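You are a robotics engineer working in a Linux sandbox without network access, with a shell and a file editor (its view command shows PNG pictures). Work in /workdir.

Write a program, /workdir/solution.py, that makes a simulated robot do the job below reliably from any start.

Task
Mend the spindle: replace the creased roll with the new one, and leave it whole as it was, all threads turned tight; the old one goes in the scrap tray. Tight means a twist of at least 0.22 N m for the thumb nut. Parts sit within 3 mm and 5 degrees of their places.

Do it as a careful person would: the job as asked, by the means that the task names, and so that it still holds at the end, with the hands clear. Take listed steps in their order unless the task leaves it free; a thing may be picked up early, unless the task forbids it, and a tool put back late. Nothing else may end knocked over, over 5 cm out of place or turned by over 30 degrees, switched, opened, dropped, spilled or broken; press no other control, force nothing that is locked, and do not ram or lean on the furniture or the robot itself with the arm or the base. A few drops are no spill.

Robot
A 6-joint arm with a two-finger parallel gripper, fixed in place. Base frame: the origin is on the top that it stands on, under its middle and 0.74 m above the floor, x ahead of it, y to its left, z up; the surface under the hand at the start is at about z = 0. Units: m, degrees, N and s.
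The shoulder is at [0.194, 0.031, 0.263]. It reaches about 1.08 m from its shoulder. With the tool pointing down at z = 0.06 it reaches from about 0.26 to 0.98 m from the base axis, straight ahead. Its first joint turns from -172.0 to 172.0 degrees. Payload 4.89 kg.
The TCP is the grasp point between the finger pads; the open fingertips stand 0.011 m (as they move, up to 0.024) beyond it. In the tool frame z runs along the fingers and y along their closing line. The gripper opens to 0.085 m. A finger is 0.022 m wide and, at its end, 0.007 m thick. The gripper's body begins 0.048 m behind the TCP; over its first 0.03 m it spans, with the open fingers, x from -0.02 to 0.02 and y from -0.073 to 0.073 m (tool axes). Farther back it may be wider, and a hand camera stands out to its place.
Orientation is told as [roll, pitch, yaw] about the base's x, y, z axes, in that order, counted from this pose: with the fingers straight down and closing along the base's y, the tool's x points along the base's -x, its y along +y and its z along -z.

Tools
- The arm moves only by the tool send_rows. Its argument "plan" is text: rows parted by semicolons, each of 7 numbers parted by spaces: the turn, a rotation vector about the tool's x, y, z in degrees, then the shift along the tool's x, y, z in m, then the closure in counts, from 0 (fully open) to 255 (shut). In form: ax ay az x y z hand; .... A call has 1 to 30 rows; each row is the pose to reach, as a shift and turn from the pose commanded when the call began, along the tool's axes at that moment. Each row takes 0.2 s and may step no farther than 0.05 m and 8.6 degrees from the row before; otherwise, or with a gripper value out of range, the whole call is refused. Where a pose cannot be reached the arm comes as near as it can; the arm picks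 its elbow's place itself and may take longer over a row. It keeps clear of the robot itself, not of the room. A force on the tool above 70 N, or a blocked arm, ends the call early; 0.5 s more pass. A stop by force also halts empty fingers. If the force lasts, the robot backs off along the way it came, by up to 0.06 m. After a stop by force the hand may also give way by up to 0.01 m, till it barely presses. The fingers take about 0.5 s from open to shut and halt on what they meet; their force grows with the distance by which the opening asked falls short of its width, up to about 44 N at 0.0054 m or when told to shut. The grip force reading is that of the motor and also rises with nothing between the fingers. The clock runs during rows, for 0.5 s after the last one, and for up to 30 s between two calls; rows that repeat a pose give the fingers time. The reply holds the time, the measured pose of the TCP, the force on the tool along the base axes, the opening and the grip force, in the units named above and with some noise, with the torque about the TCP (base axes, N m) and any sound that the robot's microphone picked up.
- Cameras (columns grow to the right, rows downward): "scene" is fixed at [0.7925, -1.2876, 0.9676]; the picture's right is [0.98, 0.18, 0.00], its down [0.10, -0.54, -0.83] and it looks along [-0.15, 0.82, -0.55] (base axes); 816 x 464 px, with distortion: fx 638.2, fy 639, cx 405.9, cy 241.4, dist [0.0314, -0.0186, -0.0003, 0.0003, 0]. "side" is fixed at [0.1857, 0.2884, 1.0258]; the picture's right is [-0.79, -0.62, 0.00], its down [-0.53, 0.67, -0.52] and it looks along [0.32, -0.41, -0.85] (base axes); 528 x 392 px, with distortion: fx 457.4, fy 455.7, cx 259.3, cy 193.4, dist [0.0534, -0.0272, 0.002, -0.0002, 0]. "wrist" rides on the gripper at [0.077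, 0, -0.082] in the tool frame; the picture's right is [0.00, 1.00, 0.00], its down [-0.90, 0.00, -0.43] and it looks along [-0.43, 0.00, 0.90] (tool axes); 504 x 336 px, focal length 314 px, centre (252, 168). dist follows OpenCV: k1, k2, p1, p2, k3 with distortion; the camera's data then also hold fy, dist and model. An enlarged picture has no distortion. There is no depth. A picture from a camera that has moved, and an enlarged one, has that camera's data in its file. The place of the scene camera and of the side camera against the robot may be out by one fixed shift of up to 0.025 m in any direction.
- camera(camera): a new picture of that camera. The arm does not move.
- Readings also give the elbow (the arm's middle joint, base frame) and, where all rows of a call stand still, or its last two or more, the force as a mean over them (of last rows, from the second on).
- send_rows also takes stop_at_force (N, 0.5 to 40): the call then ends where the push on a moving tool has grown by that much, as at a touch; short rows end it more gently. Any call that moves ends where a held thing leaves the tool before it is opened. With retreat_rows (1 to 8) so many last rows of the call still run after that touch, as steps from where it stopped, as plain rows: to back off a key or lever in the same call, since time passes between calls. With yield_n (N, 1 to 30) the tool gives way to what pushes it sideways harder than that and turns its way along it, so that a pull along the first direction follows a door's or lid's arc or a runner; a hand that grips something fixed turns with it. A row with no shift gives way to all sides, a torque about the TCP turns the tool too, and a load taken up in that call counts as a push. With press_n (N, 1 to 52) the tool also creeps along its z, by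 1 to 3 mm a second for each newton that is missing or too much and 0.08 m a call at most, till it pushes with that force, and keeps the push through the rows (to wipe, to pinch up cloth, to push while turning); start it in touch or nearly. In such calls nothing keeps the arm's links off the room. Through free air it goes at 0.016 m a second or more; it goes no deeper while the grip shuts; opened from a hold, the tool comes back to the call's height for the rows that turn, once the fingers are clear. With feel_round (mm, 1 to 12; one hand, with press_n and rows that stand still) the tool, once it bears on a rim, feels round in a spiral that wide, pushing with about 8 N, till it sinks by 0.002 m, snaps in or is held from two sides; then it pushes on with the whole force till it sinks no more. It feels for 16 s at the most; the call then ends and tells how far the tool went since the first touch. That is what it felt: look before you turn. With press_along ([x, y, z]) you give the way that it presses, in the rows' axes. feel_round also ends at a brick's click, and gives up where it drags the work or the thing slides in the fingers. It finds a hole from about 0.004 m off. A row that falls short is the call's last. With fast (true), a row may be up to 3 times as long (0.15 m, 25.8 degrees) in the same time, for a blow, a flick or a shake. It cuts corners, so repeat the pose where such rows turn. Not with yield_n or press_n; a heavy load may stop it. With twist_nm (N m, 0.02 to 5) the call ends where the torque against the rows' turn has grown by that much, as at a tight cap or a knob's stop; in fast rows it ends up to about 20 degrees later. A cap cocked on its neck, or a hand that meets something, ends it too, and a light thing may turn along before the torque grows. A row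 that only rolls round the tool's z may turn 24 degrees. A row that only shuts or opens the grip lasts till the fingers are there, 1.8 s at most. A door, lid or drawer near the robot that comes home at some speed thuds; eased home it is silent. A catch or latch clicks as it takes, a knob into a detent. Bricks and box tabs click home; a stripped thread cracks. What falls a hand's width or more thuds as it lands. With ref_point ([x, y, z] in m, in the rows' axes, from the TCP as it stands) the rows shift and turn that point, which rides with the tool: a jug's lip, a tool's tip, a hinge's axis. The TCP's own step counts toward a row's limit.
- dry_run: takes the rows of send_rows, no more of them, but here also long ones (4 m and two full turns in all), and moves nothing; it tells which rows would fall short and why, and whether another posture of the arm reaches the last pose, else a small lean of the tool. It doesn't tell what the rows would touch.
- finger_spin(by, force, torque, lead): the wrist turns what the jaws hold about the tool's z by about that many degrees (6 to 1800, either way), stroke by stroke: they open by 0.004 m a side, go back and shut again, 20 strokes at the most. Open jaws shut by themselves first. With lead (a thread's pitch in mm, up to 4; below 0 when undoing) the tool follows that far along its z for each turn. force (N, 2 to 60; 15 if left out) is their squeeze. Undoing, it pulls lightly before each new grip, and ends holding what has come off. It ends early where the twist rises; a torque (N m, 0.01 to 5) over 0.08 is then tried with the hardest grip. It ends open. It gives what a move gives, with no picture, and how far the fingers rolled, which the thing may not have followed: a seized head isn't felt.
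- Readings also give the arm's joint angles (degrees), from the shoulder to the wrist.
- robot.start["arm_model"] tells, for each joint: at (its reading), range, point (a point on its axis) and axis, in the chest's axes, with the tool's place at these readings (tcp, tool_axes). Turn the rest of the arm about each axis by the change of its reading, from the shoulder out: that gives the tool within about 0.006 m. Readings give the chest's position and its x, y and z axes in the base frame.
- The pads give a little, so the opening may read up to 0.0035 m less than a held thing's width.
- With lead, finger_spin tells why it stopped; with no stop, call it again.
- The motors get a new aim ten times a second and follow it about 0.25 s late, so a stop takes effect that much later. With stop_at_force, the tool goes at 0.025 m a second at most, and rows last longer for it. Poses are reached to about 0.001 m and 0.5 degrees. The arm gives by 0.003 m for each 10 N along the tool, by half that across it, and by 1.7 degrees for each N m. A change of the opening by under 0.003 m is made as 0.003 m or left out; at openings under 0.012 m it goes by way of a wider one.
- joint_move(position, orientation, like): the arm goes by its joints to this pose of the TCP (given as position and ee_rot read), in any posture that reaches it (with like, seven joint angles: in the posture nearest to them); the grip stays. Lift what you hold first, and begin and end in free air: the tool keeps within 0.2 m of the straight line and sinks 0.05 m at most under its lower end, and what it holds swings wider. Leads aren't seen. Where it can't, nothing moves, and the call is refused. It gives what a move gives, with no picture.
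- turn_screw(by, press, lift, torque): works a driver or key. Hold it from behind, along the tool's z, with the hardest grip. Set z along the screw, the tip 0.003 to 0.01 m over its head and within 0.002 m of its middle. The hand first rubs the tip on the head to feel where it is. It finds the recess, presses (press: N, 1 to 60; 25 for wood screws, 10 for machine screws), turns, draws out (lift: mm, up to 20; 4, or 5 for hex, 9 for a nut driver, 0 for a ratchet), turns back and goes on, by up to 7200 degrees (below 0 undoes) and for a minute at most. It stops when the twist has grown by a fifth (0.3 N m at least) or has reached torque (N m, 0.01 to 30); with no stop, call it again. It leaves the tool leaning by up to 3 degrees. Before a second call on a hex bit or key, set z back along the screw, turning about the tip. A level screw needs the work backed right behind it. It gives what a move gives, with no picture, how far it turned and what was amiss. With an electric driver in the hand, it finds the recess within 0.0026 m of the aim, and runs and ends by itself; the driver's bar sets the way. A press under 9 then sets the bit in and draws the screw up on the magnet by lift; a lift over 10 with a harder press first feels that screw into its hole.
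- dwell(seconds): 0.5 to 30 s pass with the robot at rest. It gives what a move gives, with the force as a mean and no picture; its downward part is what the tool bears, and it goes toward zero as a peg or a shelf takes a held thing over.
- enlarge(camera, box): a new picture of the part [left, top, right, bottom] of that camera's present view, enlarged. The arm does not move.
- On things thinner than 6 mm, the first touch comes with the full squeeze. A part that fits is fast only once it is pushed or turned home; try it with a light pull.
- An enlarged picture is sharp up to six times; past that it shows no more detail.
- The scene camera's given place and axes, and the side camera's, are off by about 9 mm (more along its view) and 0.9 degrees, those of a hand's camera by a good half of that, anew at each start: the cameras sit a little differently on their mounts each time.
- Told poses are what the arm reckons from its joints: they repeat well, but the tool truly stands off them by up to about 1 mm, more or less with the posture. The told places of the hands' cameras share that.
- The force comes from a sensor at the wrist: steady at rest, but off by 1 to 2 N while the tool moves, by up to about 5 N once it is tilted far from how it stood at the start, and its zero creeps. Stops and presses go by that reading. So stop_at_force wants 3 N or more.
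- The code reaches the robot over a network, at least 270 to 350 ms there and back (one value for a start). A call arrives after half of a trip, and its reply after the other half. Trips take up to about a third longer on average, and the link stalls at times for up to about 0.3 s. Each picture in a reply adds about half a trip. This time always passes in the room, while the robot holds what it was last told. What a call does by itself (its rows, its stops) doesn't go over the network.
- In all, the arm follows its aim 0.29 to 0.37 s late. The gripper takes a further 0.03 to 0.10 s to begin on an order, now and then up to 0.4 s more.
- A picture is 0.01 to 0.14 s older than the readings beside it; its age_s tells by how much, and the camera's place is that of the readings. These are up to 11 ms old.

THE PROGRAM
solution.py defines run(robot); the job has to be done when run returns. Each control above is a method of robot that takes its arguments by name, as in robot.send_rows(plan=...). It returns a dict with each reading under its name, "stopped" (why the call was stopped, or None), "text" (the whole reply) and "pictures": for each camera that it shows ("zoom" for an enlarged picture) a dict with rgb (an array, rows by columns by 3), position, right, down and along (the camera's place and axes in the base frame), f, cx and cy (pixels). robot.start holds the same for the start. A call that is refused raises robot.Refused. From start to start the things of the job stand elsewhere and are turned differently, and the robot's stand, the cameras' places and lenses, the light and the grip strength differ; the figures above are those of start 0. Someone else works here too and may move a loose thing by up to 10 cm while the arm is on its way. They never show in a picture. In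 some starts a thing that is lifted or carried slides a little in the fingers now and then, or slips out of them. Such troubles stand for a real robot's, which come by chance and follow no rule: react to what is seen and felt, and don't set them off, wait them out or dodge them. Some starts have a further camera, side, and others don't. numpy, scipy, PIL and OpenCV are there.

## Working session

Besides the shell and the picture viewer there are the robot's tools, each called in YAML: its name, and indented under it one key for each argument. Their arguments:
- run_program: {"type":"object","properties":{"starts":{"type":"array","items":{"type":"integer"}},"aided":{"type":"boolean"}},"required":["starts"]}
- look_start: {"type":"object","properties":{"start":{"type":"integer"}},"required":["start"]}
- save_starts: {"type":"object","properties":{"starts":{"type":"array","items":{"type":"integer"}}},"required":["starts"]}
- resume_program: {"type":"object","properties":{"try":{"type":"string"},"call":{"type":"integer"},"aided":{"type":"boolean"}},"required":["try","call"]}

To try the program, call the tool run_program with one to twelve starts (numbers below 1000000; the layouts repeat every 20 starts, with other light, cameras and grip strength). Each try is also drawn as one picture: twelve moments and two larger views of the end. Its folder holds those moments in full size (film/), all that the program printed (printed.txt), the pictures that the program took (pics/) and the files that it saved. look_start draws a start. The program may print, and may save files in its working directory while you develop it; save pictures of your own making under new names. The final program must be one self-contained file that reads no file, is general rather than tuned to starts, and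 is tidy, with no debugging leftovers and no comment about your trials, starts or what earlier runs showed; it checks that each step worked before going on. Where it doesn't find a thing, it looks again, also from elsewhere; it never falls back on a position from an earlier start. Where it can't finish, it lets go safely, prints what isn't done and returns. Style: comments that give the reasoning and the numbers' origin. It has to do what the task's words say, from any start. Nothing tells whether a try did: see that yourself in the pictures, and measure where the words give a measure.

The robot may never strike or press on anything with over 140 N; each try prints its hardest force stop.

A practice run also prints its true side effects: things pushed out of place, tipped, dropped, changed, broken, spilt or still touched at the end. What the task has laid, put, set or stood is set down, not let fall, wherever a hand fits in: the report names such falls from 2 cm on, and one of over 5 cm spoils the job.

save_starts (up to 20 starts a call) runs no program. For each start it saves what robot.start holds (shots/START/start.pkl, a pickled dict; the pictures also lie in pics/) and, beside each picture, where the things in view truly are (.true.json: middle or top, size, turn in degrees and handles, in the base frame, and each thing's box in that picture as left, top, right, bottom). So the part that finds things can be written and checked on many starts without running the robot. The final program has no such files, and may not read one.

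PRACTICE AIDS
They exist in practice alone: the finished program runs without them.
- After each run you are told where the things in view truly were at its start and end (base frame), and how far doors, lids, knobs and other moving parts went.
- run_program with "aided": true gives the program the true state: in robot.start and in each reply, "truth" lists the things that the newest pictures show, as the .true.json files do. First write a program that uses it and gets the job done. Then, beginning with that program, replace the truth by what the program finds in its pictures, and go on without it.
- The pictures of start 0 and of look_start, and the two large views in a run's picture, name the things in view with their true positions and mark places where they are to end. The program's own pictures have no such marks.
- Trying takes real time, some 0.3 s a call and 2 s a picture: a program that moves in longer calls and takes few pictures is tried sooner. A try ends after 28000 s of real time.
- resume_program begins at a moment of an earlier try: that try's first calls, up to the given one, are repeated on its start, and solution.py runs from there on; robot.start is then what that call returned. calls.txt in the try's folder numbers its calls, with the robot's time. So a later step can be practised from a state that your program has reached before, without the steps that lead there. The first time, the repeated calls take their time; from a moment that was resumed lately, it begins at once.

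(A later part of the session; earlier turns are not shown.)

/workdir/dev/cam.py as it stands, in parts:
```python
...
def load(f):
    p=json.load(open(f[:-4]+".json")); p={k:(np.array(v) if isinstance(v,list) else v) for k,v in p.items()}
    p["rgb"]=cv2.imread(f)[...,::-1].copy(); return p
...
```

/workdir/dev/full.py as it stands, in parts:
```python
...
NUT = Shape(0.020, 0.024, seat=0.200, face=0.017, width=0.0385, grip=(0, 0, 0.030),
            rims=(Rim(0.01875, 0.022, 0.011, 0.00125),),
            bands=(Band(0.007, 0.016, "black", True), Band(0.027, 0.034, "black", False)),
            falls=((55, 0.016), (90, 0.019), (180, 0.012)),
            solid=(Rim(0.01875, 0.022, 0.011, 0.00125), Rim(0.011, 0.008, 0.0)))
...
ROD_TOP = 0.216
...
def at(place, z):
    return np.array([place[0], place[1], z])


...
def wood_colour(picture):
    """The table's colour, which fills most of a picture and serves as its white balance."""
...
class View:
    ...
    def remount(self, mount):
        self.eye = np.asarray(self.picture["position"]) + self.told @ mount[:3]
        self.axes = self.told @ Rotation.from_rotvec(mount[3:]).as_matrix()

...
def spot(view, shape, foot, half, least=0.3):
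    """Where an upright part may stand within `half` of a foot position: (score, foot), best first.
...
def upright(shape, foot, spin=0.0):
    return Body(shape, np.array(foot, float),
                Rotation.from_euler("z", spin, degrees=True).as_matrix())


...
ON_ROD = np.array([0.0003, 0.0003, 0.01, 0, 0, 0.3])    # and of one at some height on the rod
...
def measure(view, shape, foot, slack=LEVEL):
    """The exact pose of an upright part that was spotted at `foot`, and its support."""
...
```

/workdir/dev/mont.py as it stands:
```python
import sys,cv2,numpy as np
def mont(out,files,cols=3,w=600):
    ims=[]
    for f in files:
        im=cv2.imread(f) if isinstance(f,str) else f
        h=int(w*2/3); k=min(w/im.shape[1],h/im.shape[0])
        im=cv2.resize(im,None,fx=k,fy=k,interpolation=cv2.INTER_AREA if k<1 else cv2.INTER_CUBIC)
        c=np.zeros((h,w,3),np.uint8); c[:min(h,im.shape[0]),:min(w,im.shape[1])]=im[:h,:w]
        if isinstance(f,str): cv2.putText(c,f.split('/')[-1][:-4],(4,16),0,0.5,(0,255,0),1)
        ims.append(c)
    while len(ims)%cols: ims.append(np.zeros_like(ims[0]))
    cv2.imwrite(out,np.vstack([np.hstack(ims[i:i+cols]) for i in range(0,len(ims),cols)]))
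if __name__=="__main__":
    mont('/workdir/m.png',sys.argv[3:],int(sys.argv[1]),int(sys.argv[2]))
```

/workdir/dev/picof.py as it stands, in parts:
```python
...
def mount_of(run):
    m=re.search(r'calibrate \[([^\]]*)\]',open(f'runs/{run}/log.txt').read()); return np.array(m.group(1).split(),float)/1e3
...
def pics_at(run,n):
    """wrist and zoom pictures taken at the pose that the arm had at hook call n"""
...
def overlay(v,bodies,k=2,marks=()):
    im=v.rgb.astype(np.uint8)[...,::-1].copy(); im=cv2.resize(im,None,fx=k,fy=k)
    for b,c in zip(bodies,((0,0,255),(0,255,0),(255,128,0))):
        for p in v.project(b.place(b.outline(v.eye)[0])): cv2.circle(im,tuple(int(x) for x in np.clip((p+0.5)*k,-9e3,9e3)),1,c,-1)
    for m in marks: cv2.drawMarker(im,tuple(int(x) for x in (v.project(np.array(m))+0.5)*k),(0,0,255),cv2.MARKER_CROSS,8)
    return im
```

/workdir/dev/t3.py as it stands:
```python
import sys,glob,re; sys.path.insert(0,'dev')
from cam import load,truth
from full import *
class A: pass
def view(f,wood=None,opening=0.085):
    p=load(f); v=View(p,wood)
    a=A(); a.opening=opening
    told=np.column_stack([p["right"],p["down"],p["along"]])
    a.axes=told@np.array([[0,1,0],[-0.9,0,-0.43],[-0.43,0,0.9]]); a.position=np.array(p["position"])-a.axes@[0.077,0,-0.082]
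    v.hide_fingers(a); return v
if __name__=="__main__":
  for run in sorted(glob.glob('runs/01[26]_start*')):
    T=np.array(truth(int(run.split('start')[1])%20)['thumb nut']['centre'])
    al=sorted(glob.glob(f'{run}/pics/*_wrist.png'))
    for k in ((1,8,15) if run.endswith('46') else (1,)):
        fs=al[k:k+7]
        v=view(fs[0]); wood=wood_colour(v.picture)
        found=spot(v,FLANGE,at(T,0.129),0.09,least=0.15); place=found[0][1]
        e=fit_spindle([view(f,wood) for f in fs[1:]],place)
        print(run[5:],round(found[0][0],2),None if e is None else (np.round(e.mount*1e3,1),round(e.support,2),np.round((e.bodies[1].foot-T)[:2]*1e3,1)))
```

run_program:
  starts: [75,76,77,78,79,80,81,82,83,84,85,86]
  aided: true

```text
start 75: the program ran to its end; ended at 822 s after 243 calls; force stops 0; side effects: none; picture: runs/035_start75/film.png
truly, at the start (base frame, m): lower flange middle [0.254, 0.382, 0.041], turned 45.0 degrees; new roll middle [0.42, 0.454, 0.06], turned 80.0 degrees; upper flange middle [0.254, 0.382, 0.153], turned 45.0 degrees; brake sleeve middle [0.254, 0.382, 0.188], turned 45.0 degrees; thumb nut middle [0.254, 0.382, 0.212], turned 45.0 degrees; creased roll middle [0.254, 0.382, 0.085], turned 45.0 degrees; film scrap top [0.305, 0.732, 0.004], turned 22.0 degrees; film spindle leaflet middle [-0.146, 0.373, 0.133], turned 58.0 degrees
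truly, at the end (base frame, m): lower flange middle [0.255, 0.382, 0.04], turned 45.0 degrees; new roll middle [0.255, 0.381, 0.085], turned 99.0 degrees; upper flange middle [0.255, 0.382, 0.152], turned 44.0 degrees; brake sleeve middle [0.255, 0.382, 0.188], turned 42.0 degrees; thumb nut middle [0.254, 0.382, 0.212], turned -4.0 degrees; creased roll middle [0.306, 0.738, 0.064], turned -35.0 degrees; film scrap top [0.305, 0.732, 0.004], turned 22.0 degrees
The spindle is mended; the thumb nut took 0.38 N m.

start 76: the program ran to its end; ended at 1464 s after 450 calls; force stops 0; side effects: none; picture: runs/035_start76/film.png
truly, at the start (base frame, m): lower flange middle [0.523, -0.113, 0.041], turned -45.0 degrees; new roll middle [0.639, -0.388, 0.06], turned -17.0 degrees; upper flange middle [0.523, -0.113, 0.153], turned -45.0 degrees; brake sleeve middle [0.523, -0.113, 0.188], turned -45.0 degrees; thumb nut middle [0.523, -0.113, 0.212], turned -45.0 degrees; creased roll middle [0.523, -0.113, 0.085], turned -45.0 degrees; film scrap top [0.752, -0.179, 0.004], turned -58.0 degrees
truly, at the end (base frame, m): lower flange middle [0.523, -0.113, 0.04], turned -46.0 degrees; new roll middle [0.522, -0.113, 0.085], turned 52.0 degrees; upper flange middle [0.523, -0.113, 0.152], turned -45.0 degrees; brake sleeve middle [0.523, -0.114, 0.188], turned -47.0 degrees; thumb nut middle [0.523, -0.113, 0.212], turned -95.0 degrees; creased roll middle [0.756, -0.182, 0.064], turned -55.0 degrees; film scrap top [0.752, -0.179, 0.004], turned -58.0 degrees
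Stopped: the thumb nut was not found on the table. Not done: screw the thumb nut tight.

start 77: the program ran to its end; ended at 832 s after 249 calls; force stops 0; side effects: none; picture: runs/035_start77/film.png
truly, at the start (base frame, m): lower flange middle [0.453, -0.255, 0.041], turned -45.0 degrees; new roll middle [0.58, -0.523, 0.06], turned 91.0 degrees; upper flange middle [0.453, -0.255, 0.153], turned -45.0 degrees; brake sleeve middle [0.453, -0.255, 0.188], turned -45.0 degrees; thumb nut middle [0.453, -0.255, 0.212], turned -45.0 degrees; creased roll middle [0.453, -0.255, 0.085], turned -45.0 degrees; film scrap top [0.781, -0.302, 0.004], turned -32.0 degrees
truly, at the end (base frame, m): lower flange middle [0.452, -0.255, 0.04], turned -45.0 degrees; new roll middle [0.451, -0.254, 0.085], turned 150.0 degrees; upper flange middle [0.453, -0.254, 0.152], turned -43.0 degrees; brake sleeve middle [0.453, -0.254, 0.188], turned -47.0 degrees; thumb nut middle [0.453, -0.255, 0.212], turned -84.0 degrees; creased roll middle [0.785, -0.302, 0.064], turned -127.0 degrees; film scrap top [0.781, -0.302, 0.004], turned -32.0 degrees
The spindle is mended; the thumb nut took 0.37 N m.

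start 78: the program ran to its end; ended at 586 s after 192 calls; force stops 0; side effects: none; picture: runs/035_start78/film.png
truly, at the start (base frame, m): lower flange middle [0.523, -0.113, 0.041], turned -45.0 degrees; new roll middle [0.704, -0.155, 0.06], turned 129.0 degrees; upper flange middle [0.523, -0.113, 0.153], turned -45.0 degrees; brake sleeve middle [0.523, -0.113, 0.188], turned -45.0 degrees; thumb nut middle [0.523, -0.113, 0.212], turned -45.0 degrees; creased roll middle [0.523, -0.113, 0.085], turned -45.0 degrees; film scrap top [0.865, -0.29, 0.004], turned -55.0 degrees; film spindle leaflet middle [0.479, 0.245, 0.133], turned -42.0 degrees
truly, at the end (base frame, m): lower flange middle [0.523, -0.113, 0.041], turned -46.0 degrees; new roll middle [0.523, -0.113, 0.085], turned 138.0 degrees; upper flange middle [0.524, -0.113, 0.153], turned -45.0 degrees; brake sleeve middle [0.611, -0.243, 0.012], turned -42.0 degrees; thumb nut middle [0.474, -0.334, 0.012], turned -48.0 degrees; creased roll middle [0.866, -0.288, 0.064], turned -82.0 degrees; film scrap top [0.865, -0.29, 0.004], turned -55.0 degrees
Stopped: the arm has no room at a place of the brake sleeve. Not done: put on the brake sleeve; screw the thumb nut tight.

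start 79: the program ran to its end; ended at 837 s after 246 calls; force stops 0; side effects: none; picture: runs/035_start79/film.png
truly, at the start (base frame, m): lower flange middle [0.559, -0.219, 0.041], turned -45.0 degrees; new roll middle [0.605, -0.432, 0.06], turned -71.0 degrees; upper flange middle [0.559, -0.219, 0.153], turned -45.0 degrees; brake sleeve middle [0.559, -0.219, 0.188], turned -45.0 degrees; thumb nut middle [0.559, -0.219, 0.212], turned -45.0 degrees; creased roll middle [0.559, -0.219, 0.085], turned -45.0 degrees; film scrap top [0.838, -0.408, 0.004], turned -40.0 degrees; film spindle leaflet middle [0.428, 0.192, 0.133], turned -47.0 degrees
truly, at the end (base frame, m): lower flange middle [0.558, -0.219, 0.04], turned -46.0 degrees; new roll middle [0.559, -0.22, 0.085], turned -22.0 degrees; upper flange middle [0.559, -0.219, 0.152], turned -39.0 degrees; brake sleeve middle [0.558, -0.22, 0.188], turned -43.0 degrees; thumb nut middle [0.559, -0.219, 0.212], turned -80.0 degrees; creased roll middle [0.842, -0.406, 0.064], turned -100.0 degrees; film scrap top [0.838, -0.407, 0.004], turned -40.0 degrees
The spindle is mended; the thumb nut took 0.34 N m.

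start 80: the program ran to its end; ended at 902 s after 270 calls; force stops 0; side effects: none; picture: runs/035_start80/film.png
truly, at the start (base frame, m): lower flange middle [0.559, -0.148, 0.041], turned -45.0 degrees; new roll middle [0.65, -0.363, 0.06], turned 77.0 degrees; upper flange middle [0.559, -0.148, 0.153], turned -45.0 degrees; brake sleeve middle [0.559, -0.148, 0.188], turned -45.0 degrees; thumb nut middle [0.559, -0.148, 0.212], turned -45.0 degrees; creased roll middle [0.559, -0.148, 0.085], turned -45.0 degrees; film scrap top [0.885, -0.216, 0.004], turned -26.0 degrees
truly, at the end (base frame, m): lower flange middle [0.559, -0.148, 0.04], turned -45.0 degrees; new roll middle [0.559, -0.148, 0.085], turned 126.0 degrees; upper flange middle [0.558, -0.149, 0.152], turned -46.0 degrees; brake sleeve middle [0.558, -0.148, 0.188], turned 18.0 degrees; thumb nut middle [0.559, -0.148, 0.212], turned -79.0 degrees; creased roll middle [0.891, -0.216, 0.064], turned -64.0 degrees; film scrap top [0.885, -0.215, 0.004], turned -26.0 degrees; film spindle leaflet middle [0.583, 0.167, 0.133], turned -39.0 degrees
The spindle is mended; the thumb nut took 0.41 N m.

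start 81: the program ran to its end; ended at 895 s after 256 calls; force stops 0; side effects: none; picture: runs/035_start81/film.png
truly, at the start (base frame, m): lower flange middle [0.523, -0.113, 0.041], turned -45.0 degrees; new roll middle [0.592, -0.314, 0.06], turned -142.0 degrees; upper flange middle [0.523, -0.113, 0.153], turned -45.0 degrees; brake sleeve middle [0.523, -0.113, 0.188], turned -45.0 degrees; thumb nut middle [0.523, -0.113, 0.212], turned -45.0 degrees; creased roll middle [0.523, -0.113, 0.085], turned -45.0 degrees; film scrap top [0.802, -0.133, 0.004], turned -44.0 degrees
truly, at the end (base frame, m): lower flange middle [0.523, -0.114, 0.04], turned -45.0 degrees; new roll middle [0.523, -0.114, 0.085], turned -72.0 degrees; upper flange middle [0.524, -0.113, 0.152], turned -48.0 degrees; brake sleeve middle [0.524, -0.113, 0.188], turned -46.0 degrees; thumb nut middle [0.523, -0.113, 0.212], turned -98.0 degrees; creased roll middle [0.808, -0.132, 0.064], turned -172.0 degrees; film scrap top [0.802, -0.133, 0.004], turned -44.0 degrees
The spindle is mended; the thumb nut took 0.32 N m.

start 82: the program ran to its end; ended at 843 s after 249 calls; force stops 0; side effects: none; picture: runs/035_start82/film.png
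truly, at the start (base frame, m): lower flange middle [0.453, -0.255, 0.041], turned -45.0 degrees; new roll middle [0.508, -0.471, 0.06], turned -22.0 degrees; upper flange middle [0.453, -0.255, 0.153], turned -45.0 degrees; brake sleeve middle [0.453, -0.255, 0.188], turned -45.0 degrees; thumb nut middle [0.453, -0.255, 0.212], turned -45.0 degrees; creased roll middle [0.453, -0.255, 0.085], turned -45.0 degrees; film scrap top [0.747, -0.431, 0.004], turned -26.0 degrees; film spindle leaflet middle [0.516, 0.051, 0.133], turned -43.0 degrees
truly, at the end (base frame, m): lower flange middle [0.452, -0.255, 0.04], turned -45.0 degrees; new roll middle [0.453, -0.255, 0.085], turned 30.0 degrees; upper flange middle [0.453, -0.255, 0.152], turned -44.0 degrees; brake sleeve middle [0.452, -0.254, 0.188], turned -45.0 degrees; thumb nut middle [0.453, -0.255, 0.212], turned -87.0 degrees; creased roll middle [0.752, -0.433, 0.064], turned -86.0 degrees; film scrap top [0.747, -0.431, 0.004], turned -26.0 degrees; film spindle leaflet middle [0.516, 0.051, 0.133], turned -43.0 degrees
The spindle is mended; the thumb nut took 0.33 N m.

start 83: the program ran to its end; ended at 879 s after 271 calls; force stops 0; side effects: none; picture: runs/035_start83/film.png
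truly, at the start (base frame, m): lower flange middle [0.488, -0.219, 0.041], turned -45.0 degrees; new roll middle [0.574, -0.416, 0.06], turned 110.0 degrees; upper flange middle [0.488, -0.219, 0.153], turned -45.0 degrees; brake sleeve middle [0.488, -0.219, 0.188], turned -45.0 degrees; thumb nut middle [0.488, -0.219, 0.212], turned -45.0 degrees; creased roll middle [0.488, -0.219, 0.085], turned -45.0 degrees; film scrap top [0.786, -0.466, 0.004], turned -45.0 degrees
truly, at the end (base frame, m): lower flange middle [0.488, -0.22, 0.04], turned -47.0 degrees; new roll middle [0.489, -0.22, 0.085], turned 169.0 degrees; upper flange middle [0.488, -0.219, 0.152], turned -44.0 degrees; brake sleeve middle [0.489, -0.219, 0.188], turned -41.0 degrees; thumb nut middle [0.488, -0.219, 0.212], turned -85.0 degrees; creased roll middle [0.792, -0.472, 0.064], turned -123.0 degrees; film scrap top [0.786, -0.466, 0.004], turned -45.0 degrees
The spindle is mended; the thumb nut took 0.32 N m.

start 84: the program ran to its end; ended at 810 s after 240 calls; force stops 0; side effects: none; picture: runs/035_start84/film.png
truly, at the start (base frame, m): lower flange middle [0.559, -0.219, 0.041], turned -45.0 degrees; new roll middle [0.642, -0.38, 0.06], turned -71.0 degrees; upper flange middle [0.559, -0.219, 0.153], turned -45.0 degrees; brake sleeve middle [0.559, -0.219, 0.188], turned -45.0 degrees; thumb nut middle [0.559, -0.219, 0.212], turned -45.0 degrees; creased roll middle [0.559, -0.219, 0.085], turned -45.0 degrees; film scrap top [0.915, -0.218, 0.004], turned -29.0 degrees
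truly, at the end (base frame, m): lower flange middle [0.558, -0.22, 0.04], turned -47.0 degrees; new roll middle [0.558, -0.22, 0.085], turned -43.0 degrees; upper flange middle [0.558, -0.219, 0.152], turned -45.0 degrees; brake sleeve middle [0.559, -0.219, 0.188], turned -45.0 degrees; thumb nut middle [0.559, -0.219, 0.212], turned -87.0 degrees; creased roll middle [0.919, -0.214, 0.064], turned -118.0 degrees; film scrap top [0.915, -0.218, 0.004], turned -29.0 degrees
The spindle is mended; the thumb nut took 0.37 N m.

start 85: the program ran to its end; ended at 920 s after 282 calls; force stops 0; side effects: none; picture: runs/035_start85/film.png
truly, at the start (base frame, m): lower flange middle [0.219, 0.417, 0.041], turned 45.0 degrees; new roll middle [0.275, 0.575, 0.06], turned 156.0 degrees; upper flange middle [0.219, 0.417, 0.153], turned 45.0 degrees; brake sleeve middle [0.219, 0.417, 0.188], turned 45.0 degrees; thumb nut middle [0.219, 0.417, 0.212], turned 45.0 degrees; creased roll middle [0.219, 0.417, 0.085], turned 45.0 degrees; film scrap top [0.388, 0.749, 0.004], turned 41.0 degrees
truly, at the end (base frame, m): lower flange middle [0.219, 0.417, 0.04], turned 45.0 degrees; new roll middle [0.219, 0.418, 0.085], turned 153.0 degrees; upper flange middle [0.219, 0.418, 0.152], turned 45.0 degrees; brake sleeve middle [0.219, 0.417, 0.188], turned 136.0 degrees; thumb nut middle [0.219, 0.417, 0.212], turned 4.0 degrees; creased roll middle [0.391, 0.754, 0.064], turned 86.0 degrees; film scrap top [0.388, 0.749, 0.004], turned 41.0 degrees
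The spindle is mended; the thumb nut took 0.49 N m.

start 86: the program ran to its end; ended at 816 s after 242 calls; force stops 0; side effects: none; picture: runs/035_start86/film.png
truly, at the start (base frame, m): lower flange middle [0.594, -0.184, 0.041], turned -45.0 degrees; new roll middle [0.668, -0.419, 0.06], turned -77.0 degrees; upper flange middle [0.594, -0.184, 0.153], turned -45.0 degrees; brake sleeve middle [0.594, -0.184, 0.188], turned -45.0 degrees; thumb nut middle [0.594, -0.184, 0.212], turned -45.0 degrees; creased roll middle [0.594, -0.184, 0.085], turned -45.0 degrees; film scrap top [0.947, -0.209, 0.004], turned -9.0 degrees
truly, at the end (base frame, m): lower flange middle [0.594, -0.184, 0.04], turned -46.0 degrees; new roll middle [0.594, -0.183, 0.085], turned -28.0 degrees; upper flange middle [0.594, -0.184, 0.152], turned -45.0 degrees; brake sleeve middle [0.594, -0.184, 0.188], turned -44.0 degrees; thumb nut middle [0.594, -0.184, 0.212], turned -79.0 degrees; creased roll middle [0.955, -0.212, 0.064], turned -122.0 degrees; film scrap top [0.947, -0.209, 0.004], turned -9.0 degrees
The spindle is mended; the thumb nut took 0.36 N m.
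```

```bash
cd /workdir; dev/L 035_start76 | sed -n '/take_nut/,$p' | tail -n +60 | cut -c1-170 | tail -90
```

```text
[254] find thumb nut
[258] recognise thumb nut at [ 0.519 -0.031  0.   ] sup [0.18, 0.33] NONE
[260] recognise thumb nut at [ 0.44  -0.113  0.   ] sup [0.19, 0.34] NONE
[262] recognise thumb nut at [0.574 0.016 0.   ] sup [0.13, 0.34] NONE
[264] recognise thumb nut at [ 0.443 -0.112  0.   ] sup [0.21, 0.29] NONE
[266] recognise thumb nut at [ 0.566 -0.204  0.   ] sup [0.04, 0.27] NONE
[270] recognise thumb nut at [0.52  0.271 0.   ] sup [0.12, 0.24] NONE
[272] recognise thumb nut at [0.557 0.226 0.   ] sup [0.2, 0.2] NONE
[274] recognise thumb nut at [ 0.749 -0.278  0.   ] sup [0.09, 0.25] NONE
[276] recognise thumb nut at [0.806 0.07  0.   ] sup [0.26, 0.3] NONE
[278] recognise thumb nut at [ 0.739 -0.279  0.   ] sup [0.2, 0.23] NONE
[280] recognise thumb nut at [ 0.667 -0.026  0.   ] sup [0.11, 0.25] NONE
[284] recognise thumb nut at [ 0.518 -0.195  0.   ] sup [0.22, 0.33] NONE
[286] recognise thumb nut at [0.686 0.026 0.   ] sup [0.11, 0.56] tilt 92 head 127 err [ 193.6  122.9 -192.7] tilt 0 yaw -95.0
[286] locate thumb nut [0.7166 0.0099 0.    ] err [ 193.6  122.9 -200. ] tilt 0 yaw -95.0
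[286] seated thumb nut False
[286] fastened False torque 0.37
[286] take_nut thumb nut
[286] pick thumb nut
[286] find thumb nut
[290] recognise thumb nut at [ 0.605 -0.109  0.   ] sup [0.17, 0.28] NONE
[292] recognise thumb nut at [ 0.772 -0.08   0.   ] sup [0.12, 0.33] NONE
[294] recognise thumb nut at [ 0.633 -0.025  0.   ] sup [0.11, 0.42] tilt 86 head -68 err [ 144.1   66.9 -193.3] tilt 0 yaw -95.0
[294] stand_up thumb nut 
[296] roomiest thumb nut [ 0.672 -0.058  0.033] yaw 112 lean 29 crowd 26.55
[303] find thumb nut
[307] recognise thumb nut at [ 0.607 -0.11   0.   ] sup [0.16, 0.31] NONE
[309] recognise thumb nut at [ 0.65  -0.014  0.   ] sup [0.14, 0.41] NONE
[311] recognise thumb nut at [0.595 0.049 0.   ] sup [0.17, 0.28] NONE
[313] recognise thumb nut at [ 0.658 -0.148  0.   ] sup [0.23, 0.28] NONE
[315] recognise thumb nut at [ 0.816 -0.14   0.   ] sup [0.2, 0.83] NONE
[317] recognise thumb nut at [ 0.618 -0.031  0.   ] sup [0.19, 0.3] NONE
[321] recognise thumb nut at [ 0.604 -0.108  0.   ] sup [0.14, 0.21] NONE
[323] recognise thumb nut at [ 0.823 -0.156  0.   ] sup [0.19, 0.5] NONE
[325] recognise thumb nut at [ 0.694 -0.202  0.   ] sup [0.11, 0.31] NONE
[327] recognise thumb nut at [0.727 0.028 0.   ] sup [0.19, 0.41] NONE
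[329] recognise thumb nut at [ 0.823 -0.026  0.   ] sup [0.21, 0.6] NONE
[331] recognise thumb nut at [ 0.631 -0.039  0.   ] sup [0.07, 0.26] NONE
[335] recognise thumb nut at [0.593 0.077 0.   ] sup [0.15, 0.6] NONE
[337] recognise thumb nut at [ 0.523 -0.194  0.   ] sup [0.21, 0.39] NONE
[339] recognise thumb nut at [ 0.77  -0.257  0.   ] sup [0.17, 0.26] NONE
[341] recognise thumb nut at [ 0.66  -0.158  0.   ] sup [0.21, 0.29] NONE
[343] recognise thumb nut at [ 0.778 -0.084  0.   ] sup [0.19, 0.41] NONE
[345] recognise thumb nut at [ 0.736 -0.274  0.   ] sup [0.2, 0.29] NONE
[349] recognise thumb nut at [0.54  0.298 0.   ] sup [0.14, 0.25] NONE
[351] recognise thumb nut at [0.581 0.252 0.   ] sup [0.17, 0.41] NONE
[353] recognise thumb nut at [0.484 0.178 0.   ] sup [0.18, 0.35] NONE
[355] recognise thumb nut at [ 0.516 -0.032  0.   ] sup [0.21, 0.31] NONE
[357] recognise thumb nut at [ 0.442 -0.11   0.   ] sup [0.21, 0.31] NONE
[359] recognise thumb nut at [0.898 0.052 0.   ] sup [0.09, 0.21] NONE
[363] recognise thumb nut at [ 0.852 -0.207  0.   ] sup [0.18, 0.3] NONE
[365] recognise thumb nut at [ 0.825 -0.159  0.   ] sup [0.14, 0.46] NONE
[367] recognise thumb nut at [1.012 0.029 0.   ] sup [0.19, 0.5] NONE
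[369] recognise thumb nut at [ 0.849 -0.204  0.   ] sup [0.21, 0.35] NONE
[371] recognise thumb nut at [0.689 0.019 0.   ] sup [0.2, 0.75] NONE
[373] recognise thumb nut at [0.73  0.053 0.   ] sup [0.2, 0.3] NONE
[377] recognise thumb nut at [ 0.516 -0.033  0.   ] sup [0.19, 0.42] NONE
[379] recognise thumb nut at [ 0.514 -0.193  0.   ] sup [0.19, 0.23] NONE
[381] recognise thumb nut at [0.704 0.014 0.   ] sup [0.11, 0.35] NONE
[383] recognise thumb nut at [ 0.437 -0.115  0.   ] sup [0.18, 0.31] NONE
[385] recognise thumb nut at [0.742 0.02  0.   ] sup [0.14, 0.38] NONE
[387] recognise thumb nut at [0.495 0.08  0.   ] sup [0.13, 0.39] NONE
[391] recognise thumb nut at [ 0.522 -0.197  0.   ] sup [0.17, 0.33] NONE
[393] recognise thumb nut at [ 0.786 -0.082  0.   ] sup [0.21, 0.3] NONE
[395] recognise thumb nut at [ 0.784 -0.245  0.   ] sup [0.19, 0.54] NONE
[397] recognise thumb nut at [ 0.52  -0.195  0.   ] sup [0.16, 0.37] NONE
[399] recognise thumb nut at [ 0.779 -0.082  0.   ] sup [0.23, 0.25] NONE
[401] recognise thumb nut at [ 0.656 -0.162  0.   ] sup [0.19, 0.33] NONE
[405] recognise thumb nut at [ 0.604 -0.111  0.   ] sup [0.18, 0.24] NONE
[407] recognise thumb nut at [ 0.741 -0.276  0.   ] sup [0.14, 0.25] NONE
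[409] recognise thumb nut at [ 0.809 -0.132  0.   ] sup [0.16, 0.41] NONE
[411] recognise thumb nut at [ 0.736 -0.274  0.   ] sup [0.2, 0.29] NONE
[413] recognise thumb nut at [0.698 0.103 0.   ] sup [0.27, 0.32] NONE
[415] recognise thumb nut at [ 0.617 -0.029  0.   ] sup [0.19, 0.38] NONE
[419] recognise thumb nut at [ 0.441 -0.11   0.   ] sup [0.18, 0.23] NONE
[421] recognise thumb nut at [ 0.522 -0.031  0.   ] sup [0.19, 0.32] NONE
[423] recognise thumb nut at [ 0.694 -0.207  0.   ] sup [0.21, 0.21] NONE
[425] recognise thumb nut at [ 0.515 -0.027  0.   ] sup [0.17, 0.29] NONE
[427] recognise thumb nut at [ 0.442 -0.104  0.   ] sup [0.16, 0.25] NONE
[429] recognise thumb nut at [0.366 0.254 0.   ] sup [0.18, 0.32] NONE
[433] recognise thumb nut at [0.671 0.102 0.   ] sup [0.18, 0.26] NONE
[435] recognise thumb nut at [ 0.716 -0.113  0.   ] sup [0.17, 0.31] NONE
[437] recognise thumb nut at [0.947 0.102 0.   ] sup [0.18, 0.71] NONE
[439] recognise thumb nut at [0.946 0.101 0.   ] sup [0.21, 0.41] NONE
[441] recognise thumb nut at [0.576 0.248 0.   ] sup [0.17, 0.8] NONE
[443] recognise thumb nut at [0.727 0.063 0.   ] sup [0.14, 0.31] NONE
[449] recognise thumb nut at [ 0.312 -0.517  0.   ] sup [0.11, 0.3] NONE
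[449] EXC in find Unfinished('the thumb nut was not found on the table')
[449] EXC in pick Unfinished('the thumb nut was not found on the table')
[449] EXC in take_nut Unfinished('the thumb nut was not found on the table')
```

```bash
cd /workdir; dev/L 035_start78 | tail -22; tail -8 runs/035_start78/log.txt | cut -c1-250; dev/T 035_start78
```

```text
[151] find upper flange
[154] recognise upper flange at [ 0.583 -0.484  0.   ] sup [0.91] tilt 0 head 0 err [ 0.2 -0.  -0.5] tilt 0 yaw -45.0
[156] roomiest upper flange [ 0.583 -0.483  0.05 ] yaw -12 lean 0 crowd 0.02
[161] recognise upper flange at [ 0.583 -0.483  0.   ] sup [0.9] tilt 0 head 0 err [ 0.3 -0.4 -0.5] tilt 0 yaw -45.0
[161] sight upper flange ok
[164] check_hold hold [ 0.8  0.2 50.6] lean 0.3 True sup 0.97 err [ 0.   0.  -0.6] tilt 0 yaw -45.0
[164] stack upper flange
[166] roomiest upper flange [ 0.524 -0.114  0.18 ] yaw -12 lean 0 crowd 3.36
[168] check_hold hold [ 1.   0.4 50.3] lean 0.3 True sup 0.92 err [ 0.3 -0.3 -0.2] tilt 0 yaw -45.0
[171] lower (0.129, 0.216) -> 0.0000 hold [ 1.   0.4 50.3] lean 0.3 None sup 0.92 err [-0.4  0.1 -0.5] tilt 0 yaw -45.0
[176] locate upper flange [ 0.5234 -0.1134  0.1297] err [-0.6 -0.4  0.2] tilt 0 yaw -45.0
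[176] seated upper flange True
[176] pick brake sleeve
[176] find brake sleeve
[179] recognise brake sleeve at [ 0.613 -0.314  0.   ] sup [0.95] tilt 0 head 0 err [-0.3  0.   0. ] tilt 0 yaw -44.0
[181] roomiest brake sleeve [ 0.613 -0.313  0.03 ] yaw -12 lean 0 crowd 0.01
[185] MOVED brake sleeve [ 0.613 -0.313  0.012] -> [ 0.611 -0.243  0.012] tilt 0 hand [0.6128, -0.3128, 0.0905]
[186] sight brake sleeve NONE
[188] find brake sleeve
[191] recognise brake sleeve at [ 0.611 -0.243  0.   ] sup [0.99] tilt 0 head 0 err [-0.   0.3  0. ] tilt 0 yaw -42.0
[191] EXC in roomiest Unfinished('the arm has no room at a place of the brake sleeve')
[191] EXC in pick Unfinished('the arm has no room at a place of the brake sleeve')
[187]   . send_rows {'stop_at_force': 10} t 575.0 [0.6128, -0.3136, 0.2398] [-0.1, -0.2, -11.3] F [-0.7, -0.4, 0.2] T [0.03, -0.07, -0.01] op 0.0441  
[188]   . send_rows {'stop_at_force': 10} t 579.0 [0.6135, -0.3124, 0.3102] [-0.1, -0.1, -11.3] F [-0.7, -0.2, 0.3] T [0.01, -0.08, -0.02] op 0.0441  
[188] find brake sleeve
[189]   . send_rows  t 581.0 [0.579, -0.2958, 0.3099] [0.0, -0.3, -27.2] F [-0.5, -0.3, 0.3] T [0.05, -0.05, -0.02] op 0.0441  
[191] recognise brake sleeve at [ 0.611 -0.243  0.   ] sup [0.99] tilt 0 head 0 err [-0.   0.3  0. ] tilt 0 yaw -42.0
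[191] EXC in roomiest Unfinished('the arm has no room at a place of the brake sleeve')
[191] EXC in pick Unfinished('the arm has no room at a place of the brake sleeve')
[192]   . send_rows {'stop_at_force': 10} t 586.2 [0.5788, -0.2953, 0.3794] [0.0, -0.3, -27.2] F [-0.4, -0.2, -0.1] T [0.01, -0.06, 0.0] op 0.0441  
== 035_start78
[34] SLID thumb nut [-0.2  0.2 19.7  0. ] -> [-0.8  0.5 20.1  2. ] z 0.226 t 262.4 held since 134.3
[38] SLID thumb nut [-0.8  0.5 20.1  2. ] -> [-0.5  0.5 20.   0. ] z 0.032 t 270.0 held since 134.3
[185] MOVED brake sleeve [ 0.613 -0.313  0.012] -> [ 0.611 -0.243  0.012] tilt 0 hand [0.6128, -0.3128, 0.0905]
[186] sight brake sleeve NONE
[191] EXC in roomiest Unfinished('the arm has no room at a place of the brake sleeve')
[191] EXC in pick Unfinished('the arm has no room at a place of the brake sleeve')
   feel_round: 0
```

```bash
cd /workdir; dev/L 035_start76 | sed -n '/screw_on/,/\[258\]/p' | cut -c1-170; dev/L 035_start76 | grep -E 'recognise thumb|calibr' | head -8; python3 - <<'EOF'
import sys; sys.path.insert(0,'dev')
from picof import *
import os
fs=[]
for n in (254,286,294,315): 
    p=pics_at('035_start76',n); print(n,p[:8]); fs+=p[:1]+[f for f in p if 'zoom' in f][-1:]
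os.system('python3 dev/mont.py 4 400 '+' '.join(fs))
EOF
```

```text
[233] screw_on thumb nut
[235] roomiest thumb nut [ 0.523 -0.113  0.238] yaw -12 lean -0 crowd 1.25
[238] check_hold hold [ 0.2 -0.4 28.8] lean -0.7 True sup 0.86 err [-1.  -0.2  0.5] tilt 0 yaw -54.0
[242] check_hold hold [ 0.3  0.1 28.6] lean -0.4 True sup 0.88 err [-0.7  0.9  0.7] tilt 0 yaw -54.0
[242] lower (0.209, 0.216) -> 0.0077 hold [ 0.3  0.1 28.6] lean -0.4 None sup 0.88 err [-0.7  0.9  0.7] tilt 0 yaw -54.0
[243] STOP stopped in row 3: it sank and bears again, or is held from two sides; the commanded pose is now the measured one
[244] lower (0.209, 0.216) -> 0.0008 hold [ 0.3  0.1 28.6] lean -0.4 None sup 0.88 err [-0.6  0.2  0.7] tilt 0 yaw -54.0
[247] STOP the twist at the wrist rose to the torque asked for
[247] MOVED thumb nut [ 0.523 -0.113  0.217] -> [ 0.523 -0.113  0.212] tilt 0 hand [0.523, -0.1132, 0.2297]
[254] find thumb nut
[258] recognise thumb nut at [ 0.519 -0.031  0.   ] sup [0.18, 0.33] NONE
[14] calibrate [-0.1  2.3 -9.6  3.9 11.1  0.8] [ 0.52320069 -0.11299657  0.        ] err [0.2 0.  0. ] tilt 0 yaw -45.0
[27] recognise thumb nut at [ 0.526 -0.114  0.2  ] sup [0.97] tilt 0 head 0 err [0.  0.2 0. ] tilt 0 yaw -45.0
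[50] recognise thumb nut at [ 0.476 -0.333  0.   ] sup [0.97] tilt 0 head 0 err [-0.6 -0.5 -0. ] tilt 0 yaw -54.0
[221] recognise thumb nut at [ 0.475 -0.332  0.   ] sup [0.96] tilt 0 head 0 err [-0.9 -0.3  0. ] tilt 0 yaw -54.0
[229] recognise thumb nut at [ 0.476 -0.332  0.   ] sup [0.97] tilt 0 head 0 err [-0.7 -0.4 -0. ] tilt 0 yaw -54.0
[258] recognise thumb nut at [ 0.519 -0.031  0.   ] sup [0.18, 0.33] NONE
[260] recognise thumb nut at [ 0.44  -0.113  0.   ] sup [0.19, 0.34] NONE
[262] recognise thumb nut at [0.574 0.016 0.   ] sup [0.13, 0.34] NONE
254 ['runs/035_start76/pics/201_wrist.png', 'runs/035_start76/pics/202_zoom.png', 'runs/035_start76/pics/242_wrist.png', 'runs/035_start76/pics/243_zoom.png']
286 ['runs/035_start76/pics/312_wrist.png', 'runs/035_start76/pics/313_zoom.png', 'runs/035_start76/pics/314_zoom.png', 'runs/035_start76/pics/315_zoom.png', 'runs/035_start76/pics/316_zoom.png']
294 ['runs/035_start76/pics/318_wrist.png', 'runs/035_start76/pics/319_zoom.png', 'runs/035_start76/pics/320_zoom.png', 'runs/035_start76/pics/321_zoom.png', 'runs/035_start76/pics/323_zoom.png', 'runs/035_start76/pics/324_zoom.png', 'runs/035_start76/pics/325_zoom.png']
315 ['runs/035_start76/pics/336_wrist.png', 'runs/035_start76/pics/337_zoom.png', 'runs/035_start76/pics/338_zoom.png', 'runs/035_start76/pics/339_zoom.png', 'runs/035_start76/pics/341_zoom.png', 'runs/035_start76/pics/342_zoom.png', 'runs/035_start76/pics/343_zoom.png', 'runs/035_start76/pics/344_zoom.png']
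```

View /workdir/m.png

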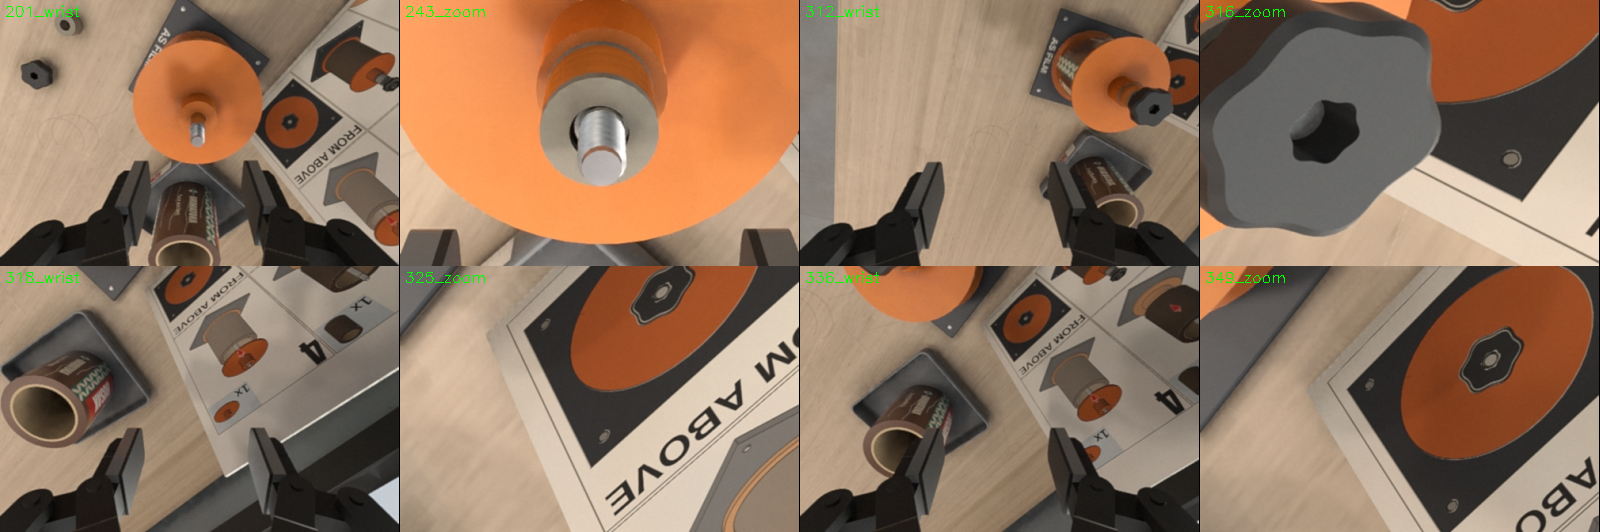

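```bash
cd /workdir; grep -n -E '^\[(25[0-9])\]' runs/035_start76/log.txt | cut -c1-170; ls runs/035_start76/pics/*.png | sed -n '270,290p' | xargs -n1 basename | tr '\n' ' '; python3 dev/mont.py 4 400 $(ls runs/035_start76/pics/2[678]*.png | sed -n '12,23p')
```

```text
260:[250]   . send_rows  t 869.3 [0.5231, -0.1132, 0.2299] [1.0, 0.0, -49.2] F [0.0, -0.7, 0.2] T [0.1, 0.01, -0.02] op 0.0568  
261:[251]   . send_rows {'stop_at_force': 8} t 872.9 [0.5227, -0.1127, 0.2899] [1.0, 0.0, -49.2] F [-0.1, -0.5, -0.2] T [0.07, -0.02, -0.03] op 0.0568  
262:[252]   . send_rows  t 875.6 [0.5238, -0.1134, 0.2759] [0.2, 0.2, -12.5] F [-0.2, -0.6, 0.5] T [0.09, -0.03, -0.01] op 0.0568  
263:[254] find thumb nut
264:[255]   . send_rows  t 878.6 [0.4863, -0.1048, 0.3098] [-0.3, 0.0, -12.0] F [0.7, -0.6, 0.1] T [0.08, 0.09, -0.04] op 0.0568  
265:[258] recognise thumb nut at [ 0.519 -0.031  0.   ] sup [0.18, 0.33] NONEbasename: missing operand
Try 'basename --help' for more information.
Traceback (most recent call last):
  File "/workdir/dev/mont.py", line 14, in <module>
    mont('/workdir/m.png',sys.argv[3:],int(sys.argv[1]),int(sys.argv[2]))
    ~~~~^^^^^^^^^^^^^^^^^^^^^^^^^^^^^^^^^^^^^^^^^^^^^^^^^^^^^^^^^^^^^^^^^
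  File "/workdir/dev/mont.py", line 12, in mont
    cv2.imwrite(out,np.vstack([np.hstack(ims[i:i+cols]) for i in range(0,len(ims),cols)]))
                    ~~~~~~~~~^^^^^^^^^^^^^^^^^^^^^^^^^^^^^^^^^^^^^^^^^^^^^^^^^^^^^^^^^^^^
ValueError: need at least one array to concatenate
```

View /workdir/m.png

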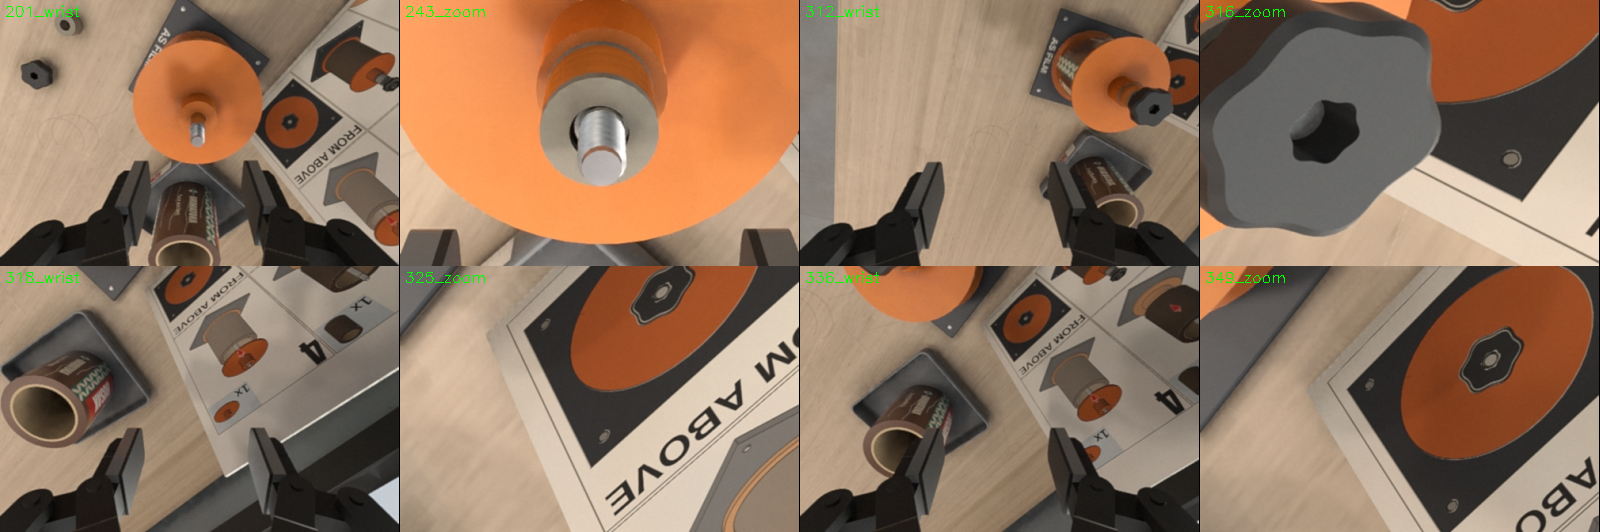

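```bash
cd /workdir; ls runs/035_start76/pics/*.png | xargs -n1 basename | tr '\n' ' '; grep -n -E '^ *(25[0-6]) ' runs/035_start76/calls.txt | cut -c1-150; ls runs/035_start76
```

```text
000_scene.png 000_side.png 000_wrist.png 002_wrist.png 005_wrist.png 007_wrist.png 010_wrist.png 012_wrist.png 015_wrist.png 017_wrist.png 020_wrist.png 022_wrist.png 025_wrist.png 033_wrist.png 034_zoom.png 039_wrist.png 040_zoom.png 049_scene.png 052_wrist.png 053_zoom.png 061_wrist.png 062_zoom.png 069_wrist.png 070_zoom.png 074_wrist.png 075_zoom.png 078_scene.png 081_wrist.png 082_zoom.png 088_wrist.png 089_zoom.png 095_wrist.png 096_zoom.png 103_wrist.png 106_scene.png 109_wrist.png 115_wrist.png 117_wrist.png 123_wrist.png 128_wrist.png 134_wrist.png 141_wrist.png 143_wrist.png 144_zoom.png 151_wrist.png 156_wrist.png 160_wrist.png 169_wrist.png 171_wrist.png 172_zoom.png 180_wrist.png 184_wrist.png 188_wrist.png 194_wrist.png 201_wrist.png 202_zoom.png 204_wrist.png 205_zoom.png 212_wrist.png 213_zoom.png 220_wrist.png 221_zoom.png 225_wrist.png 226_zoom.png 230_wrist.png 231_zoom.png 234_wrist.png 235_zoom.png 242_wrist.png 243_zoom.png 245_wrist.png 246_zoom.png 253_wrist.png 254_zoom.png 258_wrist.png 259_zoom.png 263_wrist.png 264_zoom.png 267_wrist.png 268_zoom.png 282_wrist.png 283_zoom.png 285_wrist.png 286_zoom.png 287_zoom.png 288_zoom.png 289_zoom.png 290_zoom.png 291_zoom.png 292_zoom.png 293_zoom.png 294_zoom.png 295_zoom.png 297_wrist.png 298_zoom.png 299_zoom.png 300_zoom.png 301_zoom.png 302_zoom.png 304_zoom.png 305_zoom.png 306_zoom.png 307_zoom.png 308_zoom.png 309_zoom.png 310_zoom.png 312_wrist.png 313_zoom.png 314_zoom.png 315_zoom.png 316_zoom.png 318_wrist.png 319_zoom.png 320_zoom.png 321_zoom.png 323_zoom.png 324_zoom.png 325_zoom.png 336_wrist.png 337_zoom.png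 338_zoom.png 339_zoom.png 341_zoom.png 342_zoom.png 343_zoom.png 344_zoom.png 345_zoom.png 346_zoom.png 347_zoom.png 348_zoom.png 349_zoom.png 351_wrist.png 352_zoom.png 353_zoom.png 354_zoom.png 355_zoom.png 356_zoom.png 357_zoom.png 358_zoom.png 360_zoom.png 361_zoom.png 362_zoom.png 363_zoom.png 364_zoom.png 366_wrist.png 367_zoom.png 368_zoom.png 369_zoom.png 370_zoom.png 371_zoom.png 372_zoom.png 373_zoom.png 374_zoom.png 375_zoom.png 376_zoom.png 377_zoom.png 379_zoom.png 381_wrist.png 382_zoom.png 383_zoom.png 384_zoom.png 385_zoom.png 386_zoom.png 387_zoom.png 388_zoom.png 389_zoom.png 390_zoom.png 391_zoom.png 392_zoom.png 393_zoom.png 395_wrist.png 396_zoom.png 397_zoom.png 398_zoom.png 400_zoom.png 401_zoom.png 402_zoom.png 403_zoom.png 404_zoom.png 405_zoom.png 406_zoom.png 407_zoom.png 408_zoom.png 410_wrist.png 411_zoom.png 412_zoom.png 413_zoom.png 414_zoom.png 415_zoom.png 416_zoom.png 417_zoom.png 418_zoom.png 419_zoom.png 421_zoom.png 422_zoom.png 423_zoom.png 425_wrist.png 426_zoom.png 427_zoom.png 428_zoom.png 429_zoom.png 430_zoom.png 431_zoom.png 432_zoom.png 433_zoom.png 434_zoom.png 435_zoom.png 436_zoom.png 437_zoom.png 439_wrist.png 440_zoom.png 441_zoom.png 442_zoom.png 443_zoom.png 444_zoom.png 446_zoom.png 447_zoom.png 448_zoom.png 449_zoom.png 450_zoom.png 451_zoom.png 452_zoom.png 454_wrist.png 455_zoom.png 456_zoom.png 457_zoom.png 458_zoom.png 459_zoom.png 460_zoom.png 461_zoom.png 462_zoom.png 463_zoom.png 464_zoom.png 465_zoom.png 466_zoom.png 468_wrist.png 469_zoom.png 470_zoom.png 471_zoom.png 473_zoom.png 474_zoom.png 475_zoom.png 476_zoom.png 477_zoom.png 478_zoom.png 479_zoom.png 480_zoom.png 481_zoom.png 483_wrist.png 485_wrist.png 486_zoom.png 487_zoom.png 250:250 869.3 s send_rows
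251:251 872.9 s send_rows
252:252 875.6 s send_rows
253:253 875.9 s camera
254:254 876.6 s enlarge
255:255 878.6 s send_rows
256:256 879.0 s camera
calls.txt
film
film.png
log.txt
pics
printed.txt
solution.py
```

```bash
cd /workdir; cat > dev/t15.py <<'EOF'
import sys; sys.path.insert(0,'dev')
from picof import *
run='035_start76'; wood=wood_colour(load(f'runs/{run}/pics/002_wrist.png'))
def W(f):
    v=view(f'runs/{run}/pics/{f}.png',wood,0.0568); v.remount(mount_of(run)); return v
v=W('282_wrist'); z=W('283_zoom'); axis=np.array([0.5232,-0.113,0]); shape=NUT
found=[hit for h in np.arange(shape.seat, min(shape.seat + 0.09, ROD_TOP + 0.002), 0.003) for hit in spot(v, shape, at(axis, h), 0.005, least=0.2)]
print(found)
bs=[]
for h in (0.2,0.203,0.206,0.209,0.212,0.215):
    b,s=measure(z,shape,at(axis,h),ON_ROD); print(h,np.round(b.foot,4),round(s,2)); bs.append(b)
cv2.imwrite('/tmp/a.png',overlay(v,[upright(NUT,at(axis,0.2))],1)); cv2.imwrite('/tmp/b.png',overlay(z,[bs[0]],1)); cv2.imwrite('/tmp/c.png',(v.colours['black']*255).astype(np.uint8)[...,None].repeat(3,2))
EOF
python3 dev/t15.py; python3 dev/mont.py 3 504 /tmp/a.png /tmp/b.png /tmp/c.png
```

```text
[(0.8382144570350647, array([ 0.52633344, -0.11404448,  0.206     ])), (0.8394774794578552, array([ 0.52422763, -0.113     ,  0.209     ])), (0.8399736881256104, array([ 0.5216837 , -0.11249457,  0.212     ])), (0.834073007106781, array([ 0.5197, -0.1125,  0.215 ]))]
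0.2 [ 0.5227 -0.1131  0.2007] 0.94
0.203 [ 0.5227 -0.1131  0.2008] 0.94
0.206 [ 0.5227 -0.1131  0.2008] 0.94
0.209 [ 0.5227 -0.1131  0.2008] 0.94
0.212 [ 0.5232 -0.1132  0.2133] 0.3
0.215 [ 0.5235 -0.1131  0.2164] 0.34
```

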